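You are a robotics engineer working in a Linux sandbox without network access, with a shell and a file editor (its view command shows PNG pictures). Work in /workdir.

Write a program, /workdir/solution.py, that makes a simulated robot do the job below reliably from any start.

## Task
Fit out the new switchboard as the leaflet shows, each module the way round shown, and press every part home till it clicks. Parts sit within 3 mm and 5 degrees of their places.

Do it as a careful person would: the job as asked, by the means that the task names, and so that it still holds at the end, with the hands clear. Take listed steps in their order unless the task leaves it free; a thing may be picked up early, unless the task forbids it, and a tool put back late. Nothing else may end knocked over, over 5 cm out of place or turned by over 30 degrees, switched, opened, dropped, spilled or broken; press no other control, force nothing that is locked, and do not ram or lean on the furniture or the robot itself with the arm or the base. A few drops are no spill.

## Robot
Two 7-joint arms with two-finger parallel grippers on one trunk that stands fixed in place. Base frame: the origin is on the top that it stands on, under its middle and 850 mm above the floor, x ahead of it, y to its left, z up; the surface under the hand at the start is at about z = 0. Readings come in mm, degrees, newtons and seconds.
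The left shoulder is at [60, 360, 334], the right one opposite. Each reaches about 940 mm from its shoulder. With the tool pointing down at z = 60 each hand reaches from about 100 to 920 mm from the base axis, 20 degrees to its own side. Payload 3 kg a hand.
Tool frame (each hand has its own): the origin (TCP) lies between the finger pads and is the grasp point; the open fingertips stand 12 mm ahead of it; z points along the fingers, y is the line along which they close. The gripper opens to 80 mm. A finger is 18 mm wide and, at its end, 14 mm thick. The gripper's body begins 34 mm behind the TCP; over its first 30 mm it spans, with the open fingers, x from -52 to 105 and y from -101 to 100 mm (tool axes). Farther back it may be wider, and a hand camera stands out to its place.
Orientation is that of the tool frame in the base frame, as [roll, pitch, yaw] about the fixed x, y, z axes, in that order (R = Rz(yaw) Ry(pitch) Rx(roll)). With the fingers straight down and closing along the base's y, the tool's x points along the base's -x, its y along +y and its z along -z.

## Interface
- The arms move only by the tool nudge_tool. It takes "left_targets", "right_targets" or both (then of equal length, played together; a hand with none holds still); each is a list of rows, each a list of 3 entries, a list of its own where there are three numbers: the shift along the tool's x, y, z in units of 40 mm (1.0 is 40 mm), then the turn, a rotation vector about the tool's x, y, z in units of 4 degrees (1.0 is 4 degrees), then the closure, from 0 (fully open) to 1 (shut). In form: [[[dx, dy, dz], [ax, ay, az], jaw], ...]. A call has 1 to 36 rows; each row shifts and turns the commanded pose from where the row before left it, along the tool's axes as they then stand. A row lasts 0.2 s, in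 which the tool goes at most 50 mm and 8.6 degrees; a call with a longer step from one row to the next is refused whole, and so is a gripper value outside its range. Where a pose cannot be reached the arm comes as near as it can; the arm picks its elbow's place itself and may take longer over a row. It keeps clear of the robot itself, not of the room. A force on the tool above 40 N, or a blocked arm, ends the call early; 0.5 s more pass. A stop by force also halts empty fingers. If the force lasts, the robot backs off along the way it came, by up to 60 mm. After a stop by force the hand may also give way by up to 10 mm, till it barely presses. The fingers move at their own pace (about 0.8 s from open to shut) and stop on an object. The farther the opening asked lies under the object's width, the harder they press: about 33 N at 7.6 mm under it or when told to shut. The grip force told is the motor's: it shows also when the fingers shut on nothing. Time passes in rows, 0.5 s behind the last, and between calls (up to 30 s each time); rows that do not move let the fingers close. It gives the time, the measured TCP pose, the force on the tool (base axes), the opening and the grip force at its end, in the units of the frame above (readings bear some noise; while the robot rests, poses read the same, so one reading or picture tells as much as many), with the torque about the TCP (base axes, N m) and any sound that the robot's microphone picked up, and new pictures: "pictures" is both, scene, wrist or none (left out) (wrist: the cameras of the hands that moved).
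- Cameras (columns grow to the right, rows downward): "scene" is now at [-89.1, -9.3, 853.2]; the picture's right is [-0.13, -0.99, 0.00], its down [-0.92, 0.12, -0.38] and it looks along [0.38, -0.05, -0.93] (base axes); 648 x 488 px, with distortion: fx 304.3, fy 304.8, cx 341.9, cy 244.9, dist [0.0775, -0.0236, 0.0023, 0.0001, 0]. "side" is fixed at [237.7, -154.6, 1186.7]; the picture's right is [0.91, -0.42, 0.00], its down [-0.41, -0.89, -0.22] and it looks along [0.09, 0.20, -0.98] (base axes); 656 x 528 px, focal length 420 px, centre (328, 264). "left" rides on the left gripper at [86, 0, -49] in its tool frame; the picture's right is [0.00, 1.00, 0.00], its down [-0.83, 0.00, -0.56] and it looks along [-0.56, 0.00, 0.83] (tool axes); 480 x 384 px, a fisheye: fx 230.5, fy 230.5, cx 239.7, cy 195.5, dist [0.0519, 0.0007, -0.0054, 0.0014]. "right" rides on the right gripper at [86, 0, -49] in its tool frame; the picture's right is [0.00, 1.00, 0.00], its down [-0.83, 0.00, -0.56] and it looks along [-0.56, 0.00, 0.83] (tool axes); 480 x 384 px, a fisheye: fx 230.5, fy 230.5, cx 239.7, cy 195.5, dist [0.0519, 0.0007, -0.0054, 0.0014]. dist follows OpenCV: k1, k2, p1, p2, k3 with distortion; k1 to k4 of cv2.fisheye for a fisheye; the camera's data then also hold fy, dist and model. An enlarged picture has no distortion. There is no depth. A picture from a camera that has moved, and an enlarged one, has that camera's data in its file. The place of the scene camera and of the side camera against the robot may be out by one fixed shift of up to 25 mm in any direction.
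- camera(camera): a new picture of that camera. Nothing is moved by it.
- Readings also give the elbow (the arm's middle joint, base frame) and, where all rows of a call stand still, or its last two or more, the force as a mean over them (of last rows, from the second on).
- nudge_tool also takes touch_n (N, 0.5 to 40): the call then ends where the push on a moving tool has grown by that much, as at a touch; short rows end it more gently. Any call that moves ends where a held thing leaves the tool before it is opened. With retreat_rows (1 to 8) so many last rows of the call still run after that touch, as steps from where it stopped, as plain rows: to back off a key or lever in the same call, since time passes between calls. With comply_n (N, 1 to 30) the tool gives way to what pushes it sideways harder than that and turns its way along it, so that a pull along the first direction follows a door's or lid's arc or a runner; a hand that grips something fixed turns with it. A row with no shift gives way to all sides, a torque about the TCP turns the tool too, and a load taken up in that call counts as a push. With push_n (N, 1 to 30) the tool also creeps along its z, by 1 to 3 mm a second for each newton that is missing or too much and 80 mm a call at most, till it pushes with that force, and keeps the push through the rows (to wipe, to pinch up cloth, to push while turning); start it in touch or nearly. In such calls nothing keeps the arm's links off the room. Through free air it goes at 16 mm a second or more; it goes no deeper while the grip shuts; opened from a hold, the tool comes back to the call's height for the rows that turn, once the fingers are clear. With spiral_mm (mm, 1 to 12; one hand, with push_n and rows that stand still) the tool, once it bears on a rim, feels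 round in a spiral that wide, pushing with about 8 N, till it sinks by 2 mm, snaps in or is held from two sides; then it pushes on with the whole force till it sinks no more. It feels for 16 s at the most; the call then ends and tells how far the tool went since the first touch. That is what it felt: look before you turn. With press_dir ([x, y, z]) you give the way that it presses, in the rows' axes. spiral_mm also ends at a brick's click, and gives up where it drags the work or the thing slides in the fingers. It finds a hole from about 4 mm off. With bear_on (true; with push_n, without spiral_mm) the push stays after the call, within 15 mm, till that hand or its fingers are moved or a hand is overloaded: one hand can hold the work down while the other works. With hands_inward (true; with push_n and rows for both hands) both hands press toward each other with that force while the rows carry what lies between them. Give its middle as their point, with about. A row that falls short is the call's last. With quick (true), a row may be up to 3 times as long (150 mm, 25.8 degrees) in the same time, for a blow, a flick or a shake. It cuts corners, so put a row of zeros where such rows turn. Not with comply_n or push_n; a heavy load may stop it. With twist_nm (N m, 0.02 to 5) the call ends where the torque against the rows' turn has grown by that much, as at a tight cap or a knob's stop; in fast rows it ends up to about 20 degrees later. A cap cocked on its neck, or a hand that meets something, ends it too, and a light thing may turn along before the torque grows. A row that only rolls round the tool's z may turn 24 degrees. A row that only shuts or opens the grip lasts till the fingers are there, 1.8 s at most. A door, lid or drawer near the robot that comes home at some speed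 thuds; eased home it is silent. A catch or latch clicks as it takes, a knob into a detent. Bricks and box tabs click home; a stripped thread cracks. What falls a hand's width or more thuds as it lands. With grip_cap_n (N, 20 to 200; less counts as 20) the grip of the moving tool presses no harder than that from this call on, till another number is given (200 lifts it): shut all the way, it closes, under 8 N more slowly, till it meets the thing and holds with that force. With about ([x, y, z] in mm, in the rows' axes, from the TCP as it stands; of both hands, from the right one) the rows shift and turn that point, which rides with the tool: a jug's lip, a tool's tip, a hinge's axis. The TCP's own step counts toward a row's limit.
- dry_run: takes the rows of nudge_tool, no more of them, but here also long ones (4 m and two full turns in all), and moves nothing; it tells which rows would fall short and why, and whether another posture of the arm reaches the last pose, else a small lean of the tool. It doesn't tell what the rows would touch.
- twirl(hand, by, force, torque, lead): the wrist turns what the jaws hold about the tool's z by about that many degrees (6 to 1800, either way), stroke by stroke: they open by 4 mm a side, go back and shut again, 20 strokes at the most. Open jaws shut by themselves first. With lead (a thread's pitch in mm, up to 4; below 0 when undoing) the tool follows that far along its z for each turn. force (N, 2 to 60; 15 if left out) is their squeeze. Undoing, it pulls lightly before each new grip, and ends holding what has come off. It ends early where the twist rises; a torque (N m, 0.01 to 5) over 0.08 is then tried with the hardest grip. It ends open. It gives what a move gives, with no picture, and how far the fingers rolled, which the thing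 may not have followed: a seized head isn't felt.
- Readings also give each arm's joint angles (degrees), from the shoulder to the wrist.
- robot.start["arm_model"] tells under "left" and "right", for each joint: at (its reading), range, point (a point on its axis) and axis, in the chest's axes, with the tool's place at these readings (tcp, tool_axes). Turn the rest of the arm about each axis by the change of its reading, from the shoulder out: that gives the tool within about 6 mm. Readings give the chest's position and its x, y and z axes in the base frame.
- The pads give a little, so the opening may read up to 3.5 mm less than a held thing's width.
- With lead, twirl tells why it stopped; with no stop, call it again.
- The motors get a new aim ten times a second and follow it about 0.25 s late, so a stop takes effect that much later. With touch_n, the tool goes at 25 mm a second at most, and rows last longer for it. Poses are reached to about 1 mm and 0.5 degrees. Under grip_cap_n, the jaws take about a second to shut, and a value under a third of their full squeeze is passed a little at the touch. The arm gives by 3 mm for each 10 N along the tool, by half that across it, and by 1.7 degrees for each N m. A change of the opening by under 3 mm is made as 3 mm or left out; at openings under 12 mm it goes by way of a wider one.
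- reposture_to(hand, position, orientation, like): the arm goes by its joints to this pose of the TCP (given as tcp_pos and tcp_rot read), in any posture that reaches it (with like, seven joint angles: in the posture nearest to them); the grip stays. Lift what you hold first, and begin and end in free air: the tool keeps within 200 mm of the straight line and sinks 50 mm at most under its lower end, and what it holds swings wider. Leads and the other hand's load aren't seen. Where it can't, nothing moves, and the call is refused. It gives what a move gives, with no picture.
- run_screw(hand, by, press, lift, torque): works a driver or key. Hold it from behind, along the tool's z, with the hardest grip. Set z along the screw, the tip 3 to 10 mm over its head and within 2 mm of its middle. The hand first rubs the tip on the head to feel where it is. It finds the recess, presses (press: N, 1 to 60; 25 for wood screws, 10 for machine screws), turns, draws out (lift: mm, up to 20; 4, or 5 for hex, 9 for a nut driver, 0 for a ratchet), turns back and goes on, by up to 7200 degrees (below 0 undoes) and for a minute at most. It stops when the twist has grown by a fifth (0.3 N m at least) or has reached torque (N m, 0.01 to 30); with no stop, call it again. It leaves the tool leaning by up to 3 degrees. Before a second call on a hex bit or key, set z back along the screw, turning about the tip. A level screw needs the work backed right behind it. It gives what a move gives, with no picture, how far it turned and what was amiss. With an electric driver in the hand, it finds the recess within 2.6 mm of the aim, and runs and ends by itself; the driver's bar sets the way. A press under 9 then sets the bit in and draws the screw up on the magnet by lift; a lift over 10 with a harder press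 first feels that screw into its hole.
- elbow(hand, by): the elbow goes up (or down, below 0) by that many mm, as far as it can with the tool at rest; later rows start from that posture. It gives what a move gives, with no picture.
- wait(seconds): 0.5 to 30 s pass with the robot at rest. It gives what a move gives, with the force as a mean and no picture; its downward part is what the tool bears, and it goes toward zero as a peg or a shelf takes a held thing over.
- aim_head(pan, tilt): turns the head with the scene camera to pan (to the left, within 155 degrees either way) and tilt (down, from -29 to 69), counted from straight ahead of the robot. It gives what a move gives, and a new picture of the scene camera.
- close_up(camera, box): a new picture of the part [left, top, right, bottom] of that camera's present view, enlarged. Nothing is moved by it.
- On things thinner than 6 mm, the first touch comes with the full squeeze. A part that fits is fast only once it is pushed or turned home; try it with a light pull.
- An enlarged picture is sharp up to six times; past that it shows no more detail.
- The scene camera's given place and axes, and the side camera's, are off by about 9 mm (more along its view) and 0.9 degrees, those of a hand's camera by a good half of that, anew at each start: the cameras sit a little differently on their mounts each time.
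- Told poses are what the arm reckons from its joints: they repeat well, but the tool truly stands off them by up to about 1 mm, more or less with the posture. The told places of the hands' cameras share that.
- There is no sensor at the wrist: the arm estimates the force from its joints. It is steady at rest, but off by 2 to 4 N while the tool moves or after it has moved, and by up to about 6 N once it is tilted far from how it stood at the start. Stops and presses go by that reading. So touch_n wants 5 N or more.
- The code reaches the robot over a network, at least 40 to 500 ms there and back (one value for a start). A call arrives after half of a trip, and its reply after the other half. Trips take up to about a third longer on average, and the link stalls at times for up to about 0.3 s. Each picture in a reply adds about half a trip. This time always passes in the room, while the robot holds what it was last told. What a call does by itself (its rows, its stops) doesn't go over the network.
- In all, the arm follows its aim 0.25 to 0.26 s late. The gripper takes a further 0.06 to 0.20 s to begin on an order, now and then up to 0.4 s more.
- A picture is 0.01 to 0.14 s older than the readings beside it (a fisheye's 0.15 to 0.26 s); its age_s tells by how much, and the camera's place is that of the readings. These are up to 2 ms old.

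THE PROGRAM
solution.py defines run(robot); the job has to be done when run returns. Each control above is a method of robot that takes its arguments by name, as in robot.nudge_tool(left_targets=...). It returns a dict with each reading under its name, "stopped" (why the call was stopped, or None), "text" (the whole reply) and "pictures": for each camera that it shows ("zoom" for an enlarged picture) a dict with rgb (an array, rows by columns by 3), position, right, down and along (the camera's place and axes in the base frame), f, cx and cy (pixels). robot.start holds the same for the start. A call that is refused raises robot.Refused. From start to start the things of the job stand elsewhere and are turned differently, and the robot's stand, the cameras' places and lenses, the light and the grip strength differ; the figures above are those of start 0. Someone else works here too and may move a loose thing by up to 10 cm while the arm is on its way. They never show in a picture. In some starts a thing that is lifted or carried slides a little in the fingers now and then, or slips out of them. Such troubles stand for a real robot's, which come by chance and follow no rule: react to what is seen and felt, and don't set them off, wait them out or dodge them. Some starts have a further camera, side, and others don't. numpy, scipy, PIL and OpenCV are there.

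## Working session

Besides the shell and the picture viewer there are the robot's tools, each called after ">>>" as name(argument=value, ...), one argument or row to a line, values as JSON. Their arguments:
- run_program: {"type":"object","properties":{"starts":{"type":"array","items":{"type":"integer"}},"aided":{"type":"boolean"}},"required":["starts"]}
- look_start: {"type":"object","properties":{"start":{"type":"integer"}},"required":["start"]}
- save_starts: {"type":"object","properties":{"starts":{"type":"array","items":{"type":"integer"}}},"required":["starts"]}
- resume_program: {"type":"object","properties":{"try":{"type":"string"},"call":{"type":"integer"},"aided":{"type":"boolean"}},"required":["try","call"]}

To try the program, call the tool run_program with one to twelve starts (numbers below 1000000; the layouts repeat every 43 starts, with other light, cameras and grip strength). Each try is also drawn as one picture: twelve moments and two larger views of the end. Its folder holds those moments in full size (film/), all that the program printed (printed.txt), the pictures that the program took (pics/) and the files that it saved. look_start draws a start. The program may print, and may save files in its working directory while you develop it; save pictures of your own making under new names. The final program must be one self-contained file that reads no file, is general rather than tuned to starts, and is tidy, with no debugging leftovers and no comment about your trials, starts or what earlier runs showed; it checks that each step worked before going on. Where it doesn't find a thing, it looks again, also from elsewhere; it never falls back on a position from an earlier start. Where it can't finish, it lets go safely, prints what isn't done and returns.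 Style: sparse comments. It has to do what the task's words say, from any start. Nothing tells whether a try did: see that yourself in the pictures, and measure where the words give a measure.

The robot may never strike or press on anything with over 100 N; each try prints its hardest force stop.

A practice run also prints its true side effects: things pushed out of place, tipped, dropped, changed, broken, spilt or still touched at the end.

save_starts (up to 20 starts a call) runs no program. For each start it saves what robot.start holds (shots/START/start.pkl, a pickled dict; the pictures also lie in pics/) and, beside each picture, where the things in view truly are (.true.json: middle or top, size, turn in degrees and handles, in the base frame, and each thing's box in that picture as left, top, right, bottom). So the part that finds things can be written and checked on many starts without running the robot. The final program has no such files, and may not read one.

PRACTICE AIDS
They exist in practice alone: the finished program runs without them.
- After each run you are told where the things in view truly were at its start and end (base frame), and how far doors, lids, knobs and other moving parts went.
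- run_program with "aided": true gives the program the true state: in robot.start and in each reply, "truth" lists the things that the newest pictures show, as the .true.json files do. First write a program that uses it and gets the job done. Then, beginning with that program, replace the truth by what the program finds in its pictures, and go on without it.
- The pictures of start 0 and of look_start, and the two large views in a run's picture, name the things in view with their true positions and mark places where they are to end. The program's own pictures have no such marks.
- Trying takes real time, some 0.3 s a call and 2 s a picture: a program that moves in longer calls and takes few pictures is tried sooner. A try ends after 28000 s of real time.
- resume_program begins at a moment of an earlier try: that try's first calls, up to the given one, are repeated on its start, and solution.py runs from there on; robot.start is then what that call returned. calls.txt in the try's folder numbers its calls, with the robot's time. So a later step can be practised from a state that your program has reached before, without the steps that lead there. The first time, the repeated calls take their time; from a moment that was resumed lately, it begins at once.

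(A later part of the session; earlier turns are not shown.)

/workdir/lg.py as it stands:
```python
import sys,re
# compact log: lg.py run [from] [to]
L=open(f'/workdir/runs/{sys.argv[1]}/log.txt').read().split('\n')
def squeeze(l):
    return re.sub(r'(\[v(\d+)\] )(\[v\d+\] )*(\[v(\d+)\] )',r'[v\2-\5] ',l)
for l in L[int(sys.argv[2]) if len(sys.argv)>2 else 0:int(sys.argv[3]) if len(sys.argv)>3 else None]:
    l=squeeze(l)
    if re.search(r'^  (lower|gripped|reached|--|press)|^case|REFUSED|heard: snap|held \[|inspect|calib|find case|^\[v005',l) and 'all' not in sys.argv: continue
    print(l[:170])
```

>>> run_program(
  starts=[35,111,114,115,116,117,118,119],
)

```text
start 35: the program ran to its end; ended at 1184 s after 671 calls; force stops 0; side effects: none; picture: runs/055_start35/film.png
truly, at the start (base frame, mm): switchboard case middle [232.0, -94.0, 18.0], turned 98.0 degrees; black rocker middle [239.0, 327.0, 23.0], turned -90.0 degrees; black rocker middle [238.0, 407.0, 23.0], turned -90.0 degrees; blue bell push middle [239.0, 207.0, 23.0], turned -90.0 degrees; blank module middle [239.0, 287.0, 21.0], turned -90.0 degrees; fan regulator middle [320.0, 320.0, 25.0], turned 163.0 degrees; white outlet module middle [313.0, 227.0, 21.0], turned -90.0 degrees; black rocker middle [239.0, 247.0, 23.0], turned -90.0 degrees; red lamp rocker middle [238.0, 367.0, 23.0], turned -90.0 degrees; grey outlet module middle [312.0, 387.0, 21.0], turned -90.0 degrees; black fan knob middle [379.0, 308.0, 12.0], turned -90.0 degrees; green safety cap middle [378.0, 388.0, 17.0], turned -90.0 degrees; cover plate middle [283.0, -402.0, 20.0], turned -90.0 degrees; orange safety cap middle [379.0, 228.0, 17.0], turned -90.0 degrees; sink light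 switch middle [638.0, 350.0, 268.0], turned to -7.0 degrees (shut -7.0, open 7.0); right socket switch middle [638.0, 294.0, 211.0], turned to -7.0 degrees (shut -7.0, open 7.0)
truly, at the end (base frame, mm): switchboard case middle [233.0, -96.0, 18.0], turned 98.0 degrees; black rocker middle [267.0, -103.0, 31.0], turned 98.0 degrees; black rocker middle [206.0, -134.0, 31.0], turned 98.0 degrees; blue bell push middle [203.0, -112.0, 31.0], turned 99.0 degrees; blank module middle [200.0, -90.0, 29.0], turned 98.0 degrees; fan regulator middle [195.0, -57.0, 33.0], turned 99.0 degrees; white outlet module middle [271.0, -136.0, 29.0], turned 98.0 degrees; black rocker middle [209.0, -157.0, 31.0], turned 99.0 degrees; red lamp rocker middle [263.0, -81.0, 31.0], turned 98.0 degrees; grey outlet module middle [258.0, -47.0, 29.0], turned 99.0 degrees; black fan knob middle [195.0, -57.0, 53.0], turned 98.0 degrees; green safety cap middle [271.0, -136.0, 50.0], turned 99.0 degrees; cover plate middle [233.0, -96.0, 40.0], turned 98.0 degrees; orange safety cap middle [258.0, -47.0, 50.0], turned 99.0 degrees; kettle lid middle [440.0, -734.0, 185.0], turned to -0.0 degrees (shut 0.0, open 80.0); ceiling light switch middle [638.0, 374.0, 265.0], turned to 7.0 degrees (shut -7.0, open 7.0)
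truly, parts that move: sink light switch turns from -7 (shut) to 7 (open) degrees: -7 at the start, -7 to -7 on the way, -7 at the end; right socket switch turns from -7 (shut) to 7 (open) degrees: -7 at the start, -7 to -7 on the way, -7 at the end; left socket switch turns from -7 (shut) to 7 (open) degrees: -7 at the start, -7 to -7 on the way, -7 at the end; ceiling light switch turns from -7 (shut) to 7 (open) degrees: 7 at the start, 7 to 7 on the way, 7 at the end; kettle lid turns from 0 (shut) to 80 (open) degrees: -0 at the start, -0 to -0 on the way, -0 at the end
Every part has clicked home.

start 111: the program ran to its end; ended at 1345 s after 680 calls; force stops 0; side effects: none; picture: runs/055_start111/film.png
truly, at the start (base frame, mm): switchboard case middle [254.0, -49.0, 18.0], turned -51.0 degrees; black rocker middle [239.0, 335.0, 23.0], turned -90.0 degrees; black rocker middle [239.0, 415.0, 23.0], turned -90.0 degrees; blue bell push middle [239.0, 215.0, 23.0], turned -90.0 degrees; blank module middle [239.0, 295.0, 21.0], turned -90.0 degrees; fan regulator middle [313.0, 315.0, 25.0], turned -90.0 degrees; white outlet module middle [311.0, 254.0, 21.0], turned -90.0 degrees; black rocker middle [239.0, 255.0, 23.0], turned -90.0 degrees; red lamp rocker middle [239.0, 375.0, 23.0], turned -90.0 degrees; grey outlet module middle [313.0, 395.0, 21.0], turned -90.0 degrees; black fan knob middle [379.0, 315.0, 12.0], turned -90.0 degrees; green safety cap middle [379.0, 395.0, 17.0], turned -90.0 degrees; cover plate middle [300.0, -372.0, 20.0], turned -89.0 degrees; orange safety cap middle [379.0, 235.0, 17.0], turned -90.0 degrees; ceiling light switch middle [638.0, 374.0, 265.0], turned to 7.0 degrees (shut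 -7.0, open 7.0); sink light switch middle [638.0, 350.0, 268.0], turned to -7.0 degrees (shut -7.0, open 7.0)
truly, at the end (base frame, mm): switchboard case middle [256.0, -50.0, 18.0], turned -51.0 degrees; black rocker middle [224.0, -61.0, 31.0], turned -51.0 degrees; black rocker middle [259.0, -3.0, 31.0], turned -51.0 degrees; blue bell push middle [274.0, -21.0, 32.0], turned -51.0 degrees; blank module middle [287.0, -39.0, 29.0], turned -51.0 degrees; fan regulator middle [309.0, -65.0, 33.0], turned -51.0 degrees; white outlet module middle [203.0, -35.0, 29.0], turned -51.0 degrees; black rocker middle [245.0, 14.0, 31.0], turned -51.0 degrees; red lamp rocker middle [238.0, -79.0, 31.0], turned -51.0 degrees; grey outlet module middle [259.0, -105.0, 29.0], turned -51.0 degrees; black fan knob middle [309.0, -65.0, 53.0], turned -51.0 degrees; green safety cap middle [202.0, -35.0, 50.0], turned -50.0 degrees; cover plate middle [256.0, -50.0, 40.0], turned -51.0 degrees; orange safety cap middle [259.0, -105.0, 50.0], turned -50.0 degrees; kettle lid middle [415.0, -753.0, 185.0], turned to -0.0 degrees (shut 0.0, open 80.0); ceiling light switch middle [638.0, 374.0, 265.0], turned to 7.0 degrees (shut -7.0, open 7.0)
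truly, parts that move: ceiling light switch turns from -7 (shut) to 7 (open) degrees: 7 at the start, 7 to 7 on the way, 7 at the end; sink light switch turns from -7 (shut) to 7 (open) degrees: -7 at the start, -7 to -7 on the way, -7 at the end; right socket switch turns from -7 (shut) to 7 (open) degrees: -7 at the start, -7 to -7 on the way, -7 at the end; kettle lid turns from 0 (shut) to 80 (open) degrees: -0 at the start, -0 to -0 on the way, -0 at the end
Every part has clicked home.

start 114: the program ran to its end; ended at 1676 s after 770 calls; force stops 1, the hardest at 40 N; side effects: none; picture: runs/055_start114/film.png
truly, at the start (base frame, mm): switchboard case middle [252.0, -22.0, 18.0], turned -16.0 degrees; black rocker middle [239.0, 285.0, 23.0], turned -90.0 degrees; black rocker middle [239.0, 365.0, 23.0], turned -90.0 degrees; blue bell push middle [239.0, 165.0, 23.0], turned -90.0 degrees; blank module middle [239.0, 245.0, 21.0], turned -90.0 degrees; fan regulator middle [313.0, 265.0, 25.0], turned -90.0 degrees; white outlet module middle [313.0, 185.0, 21.0], turned -90.0 degrees; black rocker middle [239.0, 205.0, 23.0], turned -90.0 degrees; red lamp rocker middle [239.0, 325.0, 23.0], turned -90.0 degrees; grey outlet module middle [301.0, 356.0, 21.0], turned 89.0 degrees; black fan knob middle [379.0, 265.0, 12.0], turned -90.0 degrees; green safety cap middle [379.0, 345.0, 17.0], turned -90.0 degrees; cover plate middle [273.0, -420.0, 20.0], turned -81.0 degrees; orange safety cap middle [379.0, 185.0, 17.0], turned -90.0 degrees; sink light switch middle [638.0, 300.0, 268.0], turned to -7.0 degrees (shut -7.0, open 7.0); ceiling light switch middle [638.0, 324.0, 265.0], turned to 7.0 degrees (shut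 -7.0, open 7.0)
truly, at the end (base frame, mm): switchboard case middle [253.0, -21.0, 18.0], turned -16.0 degrees; black rocker middle [234.0, -48.0, 31.0], turned -16.0 degrees; black rocker middle [229.0, 19.0, 31.0], turned -16.0 degrees; blue bell push middle [251.0, 13.0, 31.0], turned -16.0 degrees; blank module middle [273.0, 7.0, 29.0], turned -16.0 degrees; fan regulator middle [305.0, -2.0, 33.0], turned -15.0 degrees; white outlet module middle [201.0, -39.0, 29.0], turned -16.0 degrees; black rocker middle [208.0, 26.0, 31.0], turned -16.0 degrees; red lamp rocker middle [255.0, -55.0, 31.0], turned -16.0 degrees; grey outlet module middle [288.0, -64.0, 29.0], turned -15.0 degrees; black fan knob middle [305.0, -2.0, 53.0], turned -15.0 degrees; green safety cap middle [201.0, -39.0, 50.0], turned -16.0 degrees; cover plate middle [253.0, -21.0, 40.0], turned -16.0 degrees; orange safety cap middle [288.0, -64.0, 50.0], turned -15.0 degrees; kettle lid middle [461.0, -751.0, 185.0], turned to -0.0 degrees (shut 0.0, open 80.0); ceiling light switch middle [638.0, 324.0, 265.0], turned to 7.0 degrees (shut -7.0, open 7.0)
truly, parts that move: sink light switch turns from -7 (shut) to 7 (open) degrees: -7 at the start, -7 to -7 on the way, -7 at the end; ceiling light switch turns from -7 (shut) to 7 (open) degrees: 7 at the start, 7 to 7 on the way, 7 at the end; right socket switch turns from -7 (shut) to 7 (open) degrees: -7 at the start, -7 to -7 on the way, -7 at the end; left socket switch turns from -7 (shut) to 7 (open) degrees: -7 at the start, -7 to -7 on the way, -7 at the end; kettle lid turns from 0 (shut) to 80 (open) degrees: -0 at the start, -0 to -0 on the way, -0 at the end
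install: the fingers met something beside the blue bell push
travel: the part slipped out of the fingers
install: the blue bell push has not come to its seat
Every part has clicked home.

start 115: the program ran to its end; ended at 1039 s after 653 calls; force stops 0; side effects: none; picture: runs/055_start115/film.png
truly, at the start (base frame, mm): switchboard case middle [285.0, 26.0, 18.0], turned -22.0 degrees; black rocker middle [234.0, 344.0, 23.0], turned -93.0 degrees; black rocker middle [238.0, 424.0, 23.0], turned -93.0 degrees; blue bell push middle [229.0, 224.0, 23.0], turned -93.0 degrees; blank module middle [232.0, 304.0, 21.0], turned -93.0 degrees; fan regulator middle [307.0, 321.0, 25.0], turned -93.0 degrees; white outlet module middle [304.0, 241.0, 21.0], turned -93.0 degrees; black rocker middle [231.0, 264.0, 23.0], turned -93.0 degrees; red lamp rocker middle [236.0, 384.0, 23.0], turned -93.0 degrees; grey outlet module middle [311.0, 401.0, 21.0], turned -93.0 degrees; black fan knob middle [373.0, 318.0, 12.0], turned -93.0 degrees; green safety cap middle [377.0, 398.0, 17.0], turned -93.0 degrees; cover plate middle [264.0, -398.0, 20.0], turned -86.0 degrees; orange safety cap middle [370.0, 238.0, 17.0], turned -93.0 degrees; ceiling light switch middle [638.0, 374.0, 265.0], turned to 7.0 degrees (shut -7.0, open 7.0); sink light switch middle [638.0, 350.0, 268.0], turned to -7.0 degrees (shut -7.0, open 7.0)
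truly, at the end (base frame, mm): switchboard case middle [287.0, 25.0, 18.0], turned -22.0 degrees; black rocker middle [265.0, 0.0, 31.0], turned -22.0 degrees; black rocker middle [247.0, 76.0, 31.0], turned -22.0 degrees; blue bell push middle [289.0, 59.0, 31.0], turned -23.0 degrees; blank module middle [309.0, 50.0, 29.0], turned -22.0 degrees; fan regulator middle [341.0, 38.0, 33.0], turned -23.0 degrees; white outlet module middle [233.0, 12.0, 29.0], turned -22.0 degrees; black rocker middle [268.0, 67.0, 31.0], turned -22.0 degrees; red lamp rocker middle [286.0, -9.0, 31.0], turned -22.0 degrees; grey outlet module middle [317.0, -22.0, 29.0], turned -22.0 degrees; black fan knob middle [341.0, 38.0, 53.0], turned -21.0 degrees; green safety cap middle [233.0, 12.0, 50.0], turned -23.0 degrees; cover plate middle [287.0, 25.0, 40.0], turned -22.0 degrees; orange safety cap middle [317.0, -22.0, 50.0], turned -22.0 degrees; ceiling light switch middle [638.0, 374.0, 265.0], turned to 7.0 degrees (shut -7.0, open 7.0); sink light switch middle [638.0, 350.0, 268.0], turned to -7.0 degrees (shut -7.0, open 7.0)
truly, parts that move: ceiling light switch turns from -7 (shut) to 7 (open) degrees: 7 at the start, 7 to 7 on the way, 7 at the end; sink light switch turns from -7 (shut) to 7 (open) degrees: -7 at the start, -7 to -7 on the way, -7 at the end; right socket switch turns from -7 (shut) to 7 (open) degrees: -7 at the start, -7 to -7 on the way, -7 at the end; kettle lid turns from 0 (shut) to 80 (open) degrees: -0 at the start, -0 to -0 on the way, -0 at the end
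Every part has clicked home.

start 116: the program ran to its end; ended at 1089 s after 703 calls; force stops 0; side effects: none; picture: runs/055_start116/film.png
truly, at the start (base frame, mm): switchboard case middle [220.0, -47.0, 18.0], turned -131.0 degrees; black rocker middle [229.0, 340.0, 23.0], turned -86.0 degrees; black rocker middle [224.0, 420.0, 23.0], turned -86.0 degrees; blue bell push middle [238.0, 220.0, 23.0], turned -86.0 degrees; blank module middle [232.0, 300.0, 21.0], turned -86.0 degrees; fan regulator middle [305.0, 325.0, 25.0], turned -86.0 degrees; white outlet module middle [310.0, 245.0, 21.0], turned -86.0 degrees; black rocker middle [235.0, 260.0, 23.0], turned -86.0 degrees; red lamp rocker middle [227.0, 380.0, 23.0], turned -86.0 degrees; grey outlet module middle [299.0, 405.0, 21.0], turned -86.0 degrees; black fan knob middle [370.0, 330.0, 12.0], turned -86.0 degrees; green safety cap middle [365.0, 409.0, 17.0], turned -86.0 degrees; cover plate middle [279.0, -381.0, 20.0], turned -104.0 degrees; orange safety cap middle [376.0, 250.0, 17.0], turned -86.0 degrees; sink light switch middle [638.0, 350.0, 268.0], turned to -7.0 degrees (shut -7.0, open 7.0); ceiling light switch middle [638.0, 374.0, 265.0], turned to 7.0 degrees (shut -7.0, open 7.0)
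truly, at the end (base frame, mm): switchboard case middle [223.0, -52.0, 18.0], turned -132.0 degrees; black rocker middle [207.0, -23.0, 31.0], turned -132.0 degrees; black rocker middle [285.0, -32.0, 31.0], turned -132.0 degrees; blue bell push middle [255.0, -65.0, 31.0], turned -132.0 degrees; blank module middle [240.0, -82.0, 29.0], turned -132.0 degrees; fan regulator middle [217.0, -107.0, 33.0], turned -132.0 degrees; white outlet module middle [229.0, 3.0, 29.0], turned -132.0 degrees; black rocker middle [270.0, -48.0, 31.0], turned -132.0 degrees; red lamp rocker middle [192.0, -39.0, 31.0], turned -132.0 degrees; grey outlet module middle [169.0, -64.0, 29.0], turned -132.0 degrees; black fan knob middle [217.0, -107.0, 53.0], turned -132.0 degrees; green safety cap middle [229.0, 3.0, 50.0], turned -132.0 degrees; cover plate middle [223.0, -52.0, 40.0], turned -132.0 degrees; orange safety cap middle [169.0, -64.0, 50.0], turned -133.0 degrees; ceiling light switch middle [638.0, 374.0, 265.0], turned to 7.0 degrees (shut -7.0, open 7.0); kettle lid middle [458.0, -771.0, 185.0], turned to -0.0 degrees (shut 0.0, open 80.0)
truly, parts that move: sink light switch turns from -7 (shut) to 7 (open) degrees: -7 at the start, -7 to -7 on the way, -7 at the end; ceiling light switch turns from -7 (shut) to 7 (open) degrees: 7 at the start, 7 to 7 on the way, 7 at the end; right socket switch turns from -7 (shut) to 7 (open) degrees: -7 at the start, -7 to -7 on the way, -7 at the end; kettle lid turns from 0 (shut) to 80 (open) degrees: -0 at the start, -0 to -0 on the way, -0 at the end
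install: the case is not where it was
Every part has clicked home.

start 117: the program ran to its end; ended at 985 s after 634 calls; force stops 0; side effects: none; picture: runs/055_start117/film.png
truly, at the start (base frame, mm): switchboard case middle [274.0, 32.0, 18.0], turned 83.0 degrees; black rocker middle [236.0, 383.0, 23.0], turned -88.0 degrees; black rocker middle [233.0, 463.0, 23.0], turned -88.0 degrees; blue bell push middle [239.0, 263.0, 23.0], turned -88.0 degrees; blank module middle [237.0, 343.0, 21.0], turned -88.0 degrees; fan regulator middle [310.0, 365.0, 25.0], turned -88.0 degrees; white outlet module middle [306.0, 299.0, 21.0], turned -135.0 degrees; black rocker middle [238.0, 303.0, 23.0], turned -88.0 degrees; red lamp rocker middle [235.0, 423.0, 23.0], turned -88.0 degrees; grey outlet module middle [308.0, 445.0, 21.0], turned -88.0 degrees; black fan knob middle [376.0, 367.0, 12.0], turned -88.0 degrees; green safety cap middle [374.0, 447.0, 17.0], turned -88.0 degrees; cover plate middle [263.0, -265.0, 20.0], turned -94.0 degrees; orange safety cap middle [379.0, 287.0, 17.0], turned -88.0 degrees; switchboard leaflet middle [525.0, 27.0, 133.0], turned -90.0 degrees; ceiling light switch middle [638.0, 424.0, 265.0], turned to 7.0 degrees (shut -7.0, open 7.0)
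truly, at the end (base frame, mm): switchboard case middle [274.0, 31.0, 18.0], turned 83.0 degrees; black rocker middle [238.0, 1.0, 31.0], turned 83.0 degrees; black rocker middle [235.0, -21.0, 31.0], turned 83.0 degrees; blue bell push middle [241.0, 24.0, 31.0], turned 82.0 degrees; blank module middle [245.0, 46.0, 29.0], turned 83.0 degrees; fan regulator middle [248.0, 80.0, 33.0], turned 82.0 degrees; white outlet module middle [300.0, -18.0, 29.0], turned 83.0 degrees; black rocker middle [305.0, 16.0, 31.0], turned 83.0 degrees; red lamp rocker middle [307.0, 38.0, 31.0], turned 82.0 degrees; grey outlet module middle [312.0, 71.0, 29.0], turned 83.0 degrees; black fan knob middle [248.0, 80.0, 53.0], turned 83.0 degrees; green safety cap middle [300.0, -18.0, 50.0], turned 84.0 degrees; cover plate middle [274.0, 31.0, 40.0], turned 83.0 degrees; orange safety cap middle [312.0, 71.0, 50.0], turned 83.0 degrees; kettle lid middle [423.0, -653.0, 185.0], turned to -0.0 degrees (shut 0.0, open 80.0); ceiling light switch middle [638.0, 424.0, 265.0], turned to 7.0 degrees (shut -7.0, open 7.0)
truly, parts that move: ceiling light switch turns from -7 (shut) to 7 (open) degrees: 7 at the start, 7 to 7 on the way, 7 at the end; sink light switch turns from -7 (shut) to 7 (open) degrees: -7 at the start, -7 to -7 on the way, -7 at the end; right socket switch turns from -7 (shut) to 7 (open) degrees: -7 at the start, -7 to -7 on the way, -7 at the end; kettle lid turns from 0 (shut) to 80 (open) degrees: -0 at the start, -0 to -0 on the way, -0 at the end
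Every part has clicked home.

start 118: the program ran to its end; ended at 1073 s after 714 calls; force stops 0; side effects: none; picture: runs/055_start118/film.png
truly, at the start (base frame, mm): switchboard case middle [270.0, -56.0, 18.0], turned -99.0 degrees; black rocker middle [240.0, 344.0, 23.0], turned -89.0 degrees; black rocker middle [239.0, 424.0, 23.0], turned -89.0 degrees; blue bell push middle [242.0, 224.0, 23.0], turned -89.0 degrees; blank module middle [241.0, 304.0, 21.0], turned -89.0 degrees; fan regulator middle [315.0, 325.0, 25.0], turned -89.0 degrees; white outlet module middle [312.0, 255.0, 21.0], turned -145.0 degrees; black rocker middle [242.0, 264.0, 23.0], turned -89.0 degrees; red lamp rocker middle [239.0, 384.0, 23.0], turned -89.0 degrees; grey outlet module middle [313.0, 405.0, 21.0], turned -89.0 degrees; black fan knob middle [381.0, 326.0, 12.0], turned -89.0 degrees; green safety cap middle [379.0, 406.0, 17.0], turned -89.0 degrees; cover plate middle [310.0, -401.0, 20.0], turned -77.0 degrees; orange safety cap middle [382.0, 246.0, 17.0], turned -89.0 degrees; sink light switch middle [638.0, 350.0, 268.0], turned to -7.0 degrees (shut -7.0, open 7.0); ceiling light switch middle [638.0, 374.0, 265.0], turned to 7.0 degrees (shut -7.0, open 7.0)
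truly, at the end (base frame, mm): switchboard case middle [271.0, -58.0, 18.0], turned -99.0 degrees; black rocker middle [242.0, -42.0, 31.0], turned -99.0 degrees; black rocker middle [313.0, -8.0, 31.0], turned -99.0 degrees; blue bell push middle [305.0, -52.0, 31.0], turned -99.0 degrees; blank module middle [301.0, -74.0, 29.0], turned -99.0 degrees; fan regulator middle [296.0, -108.0, 33.0], turned -99.0 degrees; white outlet module middle [247.0, -9.0, 29.0], turned -99.0 degrees; black rocker middle [308.0, -30.0, 31.0], turned -99.0 degrees; red lamp rocker middle [239.0, -64.0, 31.0], turned -99.0 degrees; grey outlet module middle [233.0, -97.0, 29.0], turned -99.0 degrees; black fan knob middle [296.0, -108.0, 53.0], turned -99.0 degrees; green safety cap middle [247.0, -9.0, 50.0], turned -99.0 degrees; cover plate middle [271.0, -58.0, 40.0], turned -99.0 degrees; orange safety cap middle [233.0, -97.0, 50.0], turned -100.0 degrees; kettle lid middle [440.0, -759.0, 185.0], turned to -0.0 degrees (shut 0.0, open 80.0); ceiling light switch middle [638.0, 374.0, 265.0], turned to 7.0 degrees (shut -7.0, open 7.0)
truly, parts that move: sink light switch turns from -7 (shut) to 7 (open) degrees: -7 at the start, -7 to -7 on the way, -7 at the end; ceiling light switch turns from -7 (shut) to 7 (open) degrees: 7 at the start, 7 to 7 on the way, 7 at the end; right socket switch turns from -7 (shut) to 7 (open) degrees: -7 at the start, -7 to -7 on the way, -7 at the end; left socket switch turns from -7 (shut) to 7 (open) degrees: -7 at the start, -7 to -7 on the way, -7 at the end; kettle lid turns from 0 (shut) to 80 (open) degrees: -0 at the start, -0 to -0 on the way, -0 at the end
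install: the part slipped out of the fingers
Every part has clicked home.

start 119: the program ran to its end; ended at 1048 s after 655 calls; force stops 0; side effects: none; picture: runs/055_start119/film.png
truly, at the start (base frame, mm): switchboard case middle [240.0, -50.0, 18.0], turned 85.0 degrees; black rocker middle [241.0, 337.0, 23.0], turned -93.0 degrees; black rocker middle [245.0, 417.0, 23.0], turned -93.0 degrees; blue bell push middle [235.0, 217.0, 23.0], turned -93.0 degrees; blank module middle [239.0, 297.0, 21.0], turned -93.0 degrees; fan regulator middle [314.0, 313.0, 25.0], turned -93.0 degrees; white outlet module middle [316.0, 220.0, 21.0], turned 73.0 degrees; black rocker middle [237.0, 257.0, 23.0], turned -93.0 degrees; red lamp rocker middle [243.0, 377.0, 23.0], turned -93.0 degrees; grey outlet module middle [318.0, 393.0, 21.0], turned -93.0 degrees; black fan knob middle [380.0, 310.0, 12.0], turned -93.0 degrees; green safety cap middle [383.0, 390.0, 17.0], turned -93.0 degrees; cover plate middle [315.0, -380.0, 20.0], turned -92.0 degrees; orange safety cap middle [376.0, 230.0, 17.0], turned -93.0 degrees; sink light switch middle [638.0, 350.0, 268.0], turned to -7.0 degrees (shut -7.0, open 7.0); right socket switch middle [638.0, 294.0, 211.0], turned to -7.0 degrees (shut -7.0, open 7.0)
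truly, at the end (base frame, mm): switchboard case middle [241.0, -52.0, 18.0], turned 85.0 degrees; black rocker middle [272.0, -66.0, 31.0], turned 85.0 degrees; black rocker middle [206.0, -82.0, 31.0], turned 85.0 degrees; blue bell push middle [209.0, -60.0, 31.0], turned 85.0 degrees; blank module middle [211.0, -37.0, 29.0], turned 85.0 degrees; fan regulator middle [213.0, -4.0, 33.0], turned 85.0 degrees; white outlet module middle [269.0, -99.0, 29.0], turned 85.0 degrees; black rocker middle [204.0, -105.0, 31.0], turned 85.0 degrees; red lamp rocker middle [274.0, -43.0, 31.0], turned 85.0 degrees; grey outlet module middle [277.0, -10.0, 29.0], turned 84.0 degrees; black fan knob middle [213.0, -4.0, 53.0], turned 84.0 degrees; green safety cap middle [269.0, -99.0, 50.0], turned 85.0 degrees; cover plate middle [241.0, -52.0, 40.0], turned 85.0 degrees; orange safety cap middle [277.0, -10.0, 50.0], turned 85.0 degrees; ceiling light switch middle [638.0, 374.0, 265.0], turned to 7.0 degrees (shut -7.0, open 7.0); sink light switch middle [638.0, 350.0, 268.0], turned to -7.0 degrees (shut -7.0, open 7.0)
truly, parts that move: sink light switch turns from -7 (shut) to 7 (open) degrees: -7 at the start, -7 to -7 on the way, -7 at the end; right socket switch turns from -7 (shut) to 7 (open) degrees: -7 at the start, -7 to -7 on the way, -7 at the end; left socket switch turns from -7 (shut) to 7 (open) degrees: -7 at the start, -7 to -7 on the way, -7 at the end; ceiling light switch turns from -7 (shut) to 7 (open) degrees: 7 at the start, 7 to 7 on the way, 7 at the end
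Every part has clicked home.
```

```bash
cd /workdir; python3 lg.py 055_start114 | head -60; echo ------; grep -n -B6 -A6 "not where" runs/055_start116/log.txt | cut -c1-200
```

```text
===== black rocker t 0.0 call 0
   ! 19 [278.  37. 127.] w 80.0 [] stopped (left hand): the arm was blocked (arm near the robot's body); the commanded pose is now the measured one
[v008] close black rocker [238.88 204.75   4.  ] -89.7 sup 0.91 ev 47 cost 128 hold 90
===== black rocker t 143.6 call 75
[v011] close black rocker [238.17 364.6    4.  ] -89.8 sup 0.79 ev 38 cost 184 hold 90
===== blue bell push t 213.1 call 119
[v014-024] close blue bell push [235.44 209.91   4.  ] -92.8 sup 0.88 ev 45 cost 34068 hold 90
PRINT install: the fingers met something beside the blue bell push
[v025] close blue bell push [236.67 210.54   4.  ] -92.9 sup 0.78 ev 38 cost 627 hold 0
[v026] close blue bell push [235.6  210.93   4.  ] -93.5 sup 0.73 ev 32 cost 601 hold 0
   ! 179 [245.  22. 108.] w 0.0 [] stopped (left hand): the held thing left the tool; the commanded pose is now the measured one
PRINT travel: the part slipped out of the fingers
PRINT install: the blue bell push has not come to its seat
[v027-036] close fallen blue bell push (2) [236.61 -52.38  35.88] -44.2 sup 0.78 ev 32 cost 16 hold 0
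[v037]   second look 0.68 24
[v038]   lower end [ 0.28 -0.22  0.29] [ 0.5 -0.6  0.4] 51.0 
stand up fallen blue bell push (2) 87 375 629 0 -38.7
[v039-042] close fallen blue bell push (5) [470.23  98.62   1.44] 81.9 sup 0.63 ev 10 cost 83900 hold 90
[v043] close fallen blue bell push (2) [359.68 -85.53   6.28] 164.5 sup 0.56 ev 20 cost 2023 hold -90
close fallen blue bell push (2) [371.86 -37.34   1.91] 164.5 sup 0.61 ev 18 cost 2037 hold -90
[v044-045] close fallen blue bell push (2) [361.09 -74.61   2.12] 164.5 sup 0.55 ev 17 cost 2023 hold -90
close fallen blue bell push (2) [370.83 -38.75   1.66] 164.6 sup 0.56 ev 14 cost 2028 hold -90
[v046]   second look 0.02 -30
[v047-049] close fallen blue bell push (5) [511.35  82.19  -1.52] 81.1 sup 0.72 ev 16 cost inf hold 0
close fallen blue bell push (5) [488.6   91.59  -2.13] 89.0 sup 0.67 ev 12 cost inf hold 1
close fallen blue bell push (5) [471.92 132.88   2.59] -97.9 sup 0.62 ev 11 cost 28966 hold -90
[v050] close fallen blue bell push (2) [472.27 114.04   8.8 ] -6.1 sup 0.51 ev 18 cost inf hold 1
[v051] close blue bell push [376.52 631.71   0.  ] 89.6 sup 0.85 ev 44 cost 19 hold 90
===== blank module t 878.3 call 309
[v054-056] close blank module [238.34 244.8    4.  ] 90.1 sup 0.91 ev 24 cost 121 hold 90
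===== fan regulator t 965.5 call 359
[v059] close fan regulator [313.19 264.27   4.  ] -89.9 sup 0.87 ev 50 cost 101 hold 180
===== white outlet t 1027.9 call 397
[v062] close white outlet [312.94 185.64   4.  ] -89.9 sup 0.77 ev 38 cost 147 hold 0
===== black rocker t 1091.5 call 435
[v065] close black rocker [238.27 284.81   4.  ] -89.7 sup 0.88 ev 44 cost 198 hold 90
===== red lamp rocker t 1173.0 call 482
[v068] close red lamp rocker [238.48 324.54   4.  ] -89.7 sup 0.78 ev 37 cost 188 hold 90
===== grey outlet t 1247.8 call 530
[v071] close grey outlet [301.33 356.11   4.  ] 89.1 sup 0.83 ev 39 cost 88 hold 90
===== cover plate t 1317.8 call 570
[v077-078] close cover plate [ 273.4  -419.62   16.16] 98.5 sup 0.97 ev 110 cost 72 hold 180
===== knob t 1461.6 call 643
[v081] close knob [379.2  265.33   4.  ] 172.5 sup 0.72 ev 9 cost 160 hold -90
===== green cap t 1533.1 call 687
[v084] close green cap [378.94 345.41   4.  ] -89.9 sup 0.73 ev 36 cost 188 hold -90
   ! FORCE 724 stopped in row 1 (left hand): the force on the tool passed its limit at 40 N (the readings are from after the stop); the commanded pose is now the measured
===== orange cap t 1601.7 call 726
[v087] close orange cap [379.22 185.18   4.  ] 90.1 sup 0.73 ev 33 cost 159 hold -90
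PRINT Every part has clicked home.
END calls 770

------
38-  lower end [-0.13 -0.15  0.6 ] [-0.2 -1.1  1.2] 33.9 
39-  gripped 20.9 35.4
40-REFUSED [ 48.  -8.   8. 168. 147.  -5. -90.] [240. 205. 110.]
41-  -- over t 246.3 call 159
42-[v016] held [ 0.02 -0.1   0.57  0.1  -0.26  0.17] 0.76 0.76
43-case [ 0.41  2.95 -0.24] 0.74
44:PRINT install: the case is not where it was
45-[v017] find case [(array([219.97, -47.84,  -1.17]), -132, 0.51), (array([221.67, -47.89,   0.07]), 48, 0.23), (array([327.18, -27.41,  -9.77]), 48, 0.21), (array([336.69, -24.16,  11.92]), -132, 0.
46-  -- over t 264.3 call 169
47-[v018] held [-0.02 -0.12  0.67  0.06 -0.28  0.28] 0.8 0.8
48-case [-0.02  2.34 -0.37] 0.73
49-[v019] held [-0.02 -0.13  0.67  0.04 -0.29  0.33] 0.8 0.79
50-case [0.31 0.15 0.15] 0.72
```

```bash
cd /workdir && python3 t64.py '055*'; for s in 35 111 114 115 116 117 118 119; do echo "== $s"; sed -n '/===== cover plate/,/===== green cap/p' runs/055_start$s/log.txt | grep -E "REFUSED|ESCAPE|close|held|inspect|press|spiral|FORCE" | cut -c1-130; done
```

```text
055_start111 base 164 at z 99 mast 128 xmax [410. -88. 129.] [ 0.01  0.3  -0.3   0.1  -0.07  0.19] 
055_start114 base 126 at z 63 mast 134 xmax [ 395. -276.  100.] [ 0.2   0.02 -0.33  0.17 -0.12  0.26] 
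055_start115 base 126 at z 62 mast 153 xmax [418.  54. 124.] [ 0.89  0.25 -0.22  0.23  0.17 -0.15] 
055_start116 base 139 at z 131 mast 116 xmax [ 462. -320.  149.] [-0.02 -0.09 -0.22  0.03  0.15  0.5 ] 
055_start117 base 119 at z 63 mast 113 xmax [ 387. -231.  106.] [-0.55  0.11  0.   -0.13 -0.17  0.16] 
055_start118 base 155 at z 62 mast 202 xmax [ 413. -490.   86.] [-0.4   0.35  0.77  0.16  0.09 -0.2 ] RUB
055_start119 base 175 at z 117 mast 121 xmax [ 417. -239.  120.] [ 0.11  0.    0.43 -0.04 -0.15  0.28] RUB
055_start35 base 146 at z 63 mast 116 xmax [477. -41. 122.] [-0.46 -0.06  0.15 -0.01 -0.08  0.1 ] 
== 35
[v038] [v039] close cover plate [ 282.22 -401.59   16.48] 90.0 sup 0.95 ev 106 cost 107 hold 180
REFUSED [-14.  -6.  70. 159. 143.   0. -18.] [ 299. -142.  121.]
REFUSED [ -17.   -7.   78.  160.   18.   22. -160.] [268. -46. 118.]
[v040] held [-0.46 -0.06  0.15 -0.01 -0.08  0.1 ] 0.92 0.92
[v041] inspect [ 0.    0.18  1.96 -0.1   0.22 -0.06] 0.88
  press 1.4/4 1.3/7 1.2/11 1.2/15 0.3/18 CLICK
[v042] close knob [379.04 308.15   4.  ] 172.5 sup 0.74 ev 10 cost 101 hold -90
[v043] held [ 0.09  0.16 -0.19  0.1   0.03  0.1 ] 0.8 0.84
[v044] inspect [ 0.12  0.21  0.66 -0.5   0.3  -0.  ] 0.72
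  press 1.6/-1 1.5/4 1.4/6 1.4/8 1.2/14 1.2/17 0.0/21 CLICK
== 111
[v048] [v049] close cover plate [ 300.18 -372.78   16.21] 90.1 sup 0.98 ev 113 cost 102 hold 180
[v050] held [ 0.01  0.3  -0.3   0.1  -0.07  0.19] 0.93 0.93
[v051] inspect [ 1.16 -0.24  1.99  0.08  0.12  0.05] 0.81
  press 2.1/0 1.9/5 1.8/10 1.7/13 1.6/19 0.6/21 CLICK
[v052] close knob [378.95 315.59   4.  ] 97.5 sup 0.72 ev 8 cost 115 hold -90
[v053] held [-1.22  0.44  0.9   0.19  0.11  0.1 ] 0.71 0.76
[v054] held [-1.02  0.48  0.71  0.21  0.21  0.1 ] 0.74 0.78
[v055] inspect [-0.07 -0.09  0.6   0.45  0.04 -0.  ] 0.78
  press 1.8/1 1.7/5 1.6/8 1.5/10 1.4/16 1.4/18 0.2/20 CLICK
== 114
[v077] [v078] close cover plate [ 273.4  -419.62   16.16] 98.5 sup 0.97 ev 110 cost 72 hold 180
[v079] held [ 0.2   0.02 -0.33  0.17 -0.12  0.26] 0.9 0.9
[v080] inspect [ 0.34  0.02  1.9  -0.04 -0.06  0.02] 0.83
  press 1.5/8 1.6/2 0.6/8 CLICK
[v081] close knob [379.2  265.33   4.  ] 172.5 sup 0.72 ev 9 cost 160 hold -90
[v082] held [ 0.55  0.2  -0.88 -0.11  0.1  -0.2 ] 0.8 0.79
[v083] inspect [ 0.08 -0.1   1.25 -0.38  0.37 -0.  ] 0.77
  press 1.3/0 1.2/7 1.1/10 1.0/13 0.8/20 0.3/20 CLICK
== 115
[v049] [v050] close cover plate [ 263.77 -398.66   16.13] 94.1 sup 0.94 ev 106 cost 75 hold 180
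[v051] held [ 0.89  0.25 -0.22  0.23  0.17 -0.15] 0.85 0.85
[v052] inspect [ 0.2  -0.22  1.73  0.    0.02 -0.05] 0.82
  press 1.6/-0 1.5/4 1.3/8 1.3/10 1.2/15 1.1/17 0.2/21 CLICK
[v053] close knob [373.69 318.01   4.  ] -15.0 sup 0.66 ev 7 cost 141 hold -90
[v054] held [-0.71 -0.02 -0.18 -0.    0.05  0.1 ] 0.67 0.78
[v055] inspect [ 0.22 -0.61  1.17  0.34  0.24 -0.  ] 0.8
  press 1.7/2 1.6/4 1.5/11 1.4/14 1.3/20 1.2/24 0.2/27 CLICK
== 116
[v044] [v045] close cover plate [ 278.94 -381.72   16.26] -105.4 sup 0.96 ev 111 cost 137 hold 180
[v046] held [-0.02 -0.09 -0.22  0.03  0.15  0.5 ] 0.92 0.92
[v047] inspect [-0.03 -0.96  1.86 -0.16  0.17 -0.11] 0.81
  press 1.5/0 1.4/6 1.4/8 1.3/10 1.1/16 0.3/17 CLICK
[v048] close knob [370.92 329.28   4.  ] -7.5 sup 0.65 ev 6 cost 98 hold -90
[v049] held [-0.31 -0.31  0.38  0.03  0.31 -0.2 ] 0.66 0.72
[v050] inspect [-0.28 -0.28  0.7   0.6  -0.15 -0.  ] 0.67
  press 1.5/4 1.5/7 1.4/10 1.3/13 1.2/18 1.2/20 0.2/24 CLICK
== 117
[v040] REFUSED [ 14.  -9.  14. 170. 157.  -4. -36.] [ 270. -307.  104.]
[v041] close cover plate [ 262.6  -265.28   16.28] 85.8 sup 0.94 ev 106 cost 98 hold 180
[v042] held [-0.55  0.11  0.   -0.13 -0.17  0.16] 0.84 0.84
[v043] inspect [-0.12  0.12  1.94  0.04  0.07 -0.14] 0.82
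  press 1.5/8 1.4/13 0.4/14 CLICK
[v044] close knob [376.85 367.62   4.  ] 82.5 sup 0.79 ev 10 cost 180 hold -90
[v045] held [-0.48  0.04  0.23  0.24  0.11  0.1 ] 0.82 0.87
[v046] held [-0.53  0.04  0.25  0.28  0.21  0.1 ] 0.81 0.83
[v047] inspect [-0.03  0.75 -0.02 -0.3   0.09 -0.  ] 0.69
  press 0.7/1 CLICK
== 118
[v040] [v041] close cover plate [ 310.77 -401.74   15.82] 103.9 sup 0.97 ev 112 cost 139 hold 180
   ! 519 [ 322. -445.   53.] w 0.0 [] stopped in row 5 (right hand): the held thing left the tool; the commanded pose is now the m
[v042] [v043] close cover plate [ 310.62 -401.99   15.97] 104.7 sup 0.96 ev 110 cost 139 hold 180
[v044] held [-0.4   0.35  0.77  0.16  0.09 -0.2 ] 0.91 0.91
[v045] inspect [-3.51 -0.17  1.78  0.18 -0.6  -0.02] 0.46
  press 8.1/1 8.0/3 7.9/9 RUB 4.7/-1 3.3/-1 1.9/-0 1.7/2 1.6/5 1.5/11 1.5/14 0.5/17 CLICK
[v046] close knob [378.82 326.27   4.  ] 172.5 sup 0.67 ev 8 cost 103 hold -90
[v047] held [-1.27  0.18 -0.46  0.24  0.04  0.2 ] 0.76 0.76
[v048] held [-1.02  0.26 -0.72  0.22  0.06  0.2 ] 0.79 0.79
[v049] inspect [ 0.07 -0.25  1.14  0.14  0.24  0.  ] 0.8
  press 1.9/1 1.8/6 1.7/8 1.6/13 1.6/15 1.5/18 1.5/22 0.4/23 CLICK
== 119
[v038] [v039] close cover plate [ 314.99 -380.24   16.08] -92.9 sup 0.97 ev 100 cost 77 hold 180
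REFUSED [ -1.  -5.  -6. 162. 161.  -8. -76.] [ 313. -426.  115.]
REFUSED [  4.  -6.  -5. 164. 147.  -7. -56.] [ 313. -426.  115.]
REFUSED [-19. -13.  18. 166. 152.  -3. -60.] [ 325. -429.  136.]
[v040] held [ 0.11  0.    0.43 -0.04 -0.15  0.28] 0.89 0.89
[v041] inspect [-0.78  0.28  9.29 -0.04  0.02 -0.25] 0.86
  press 9.3/1 9.2/4 9.1/10 RUB 6.0/-0 4.9/-0 3.3/-1 2.3/-1 1.6/7 1.4/18 0.4/12 CLICK
[v042] [v043] [v044] [v045] [v046] [v047] [v048] [v049] [v050] [v051] close knob [379.85 310.01   4.  ] -7.5 sup 0.63 ev 6 cost 11
[v052] held [ 0.27  0.26 -0.14  0.22  0.16  0.2 ] 0.75 0.75
[v053] inspect [ 0.09  0.21  0.64 -0.52  0.13  0.  ] 0.77
  press 1.6/1 1.5/5 1.5/7 1.4/10 1.3/16 1.2/19 0.0/23 CLICK
```

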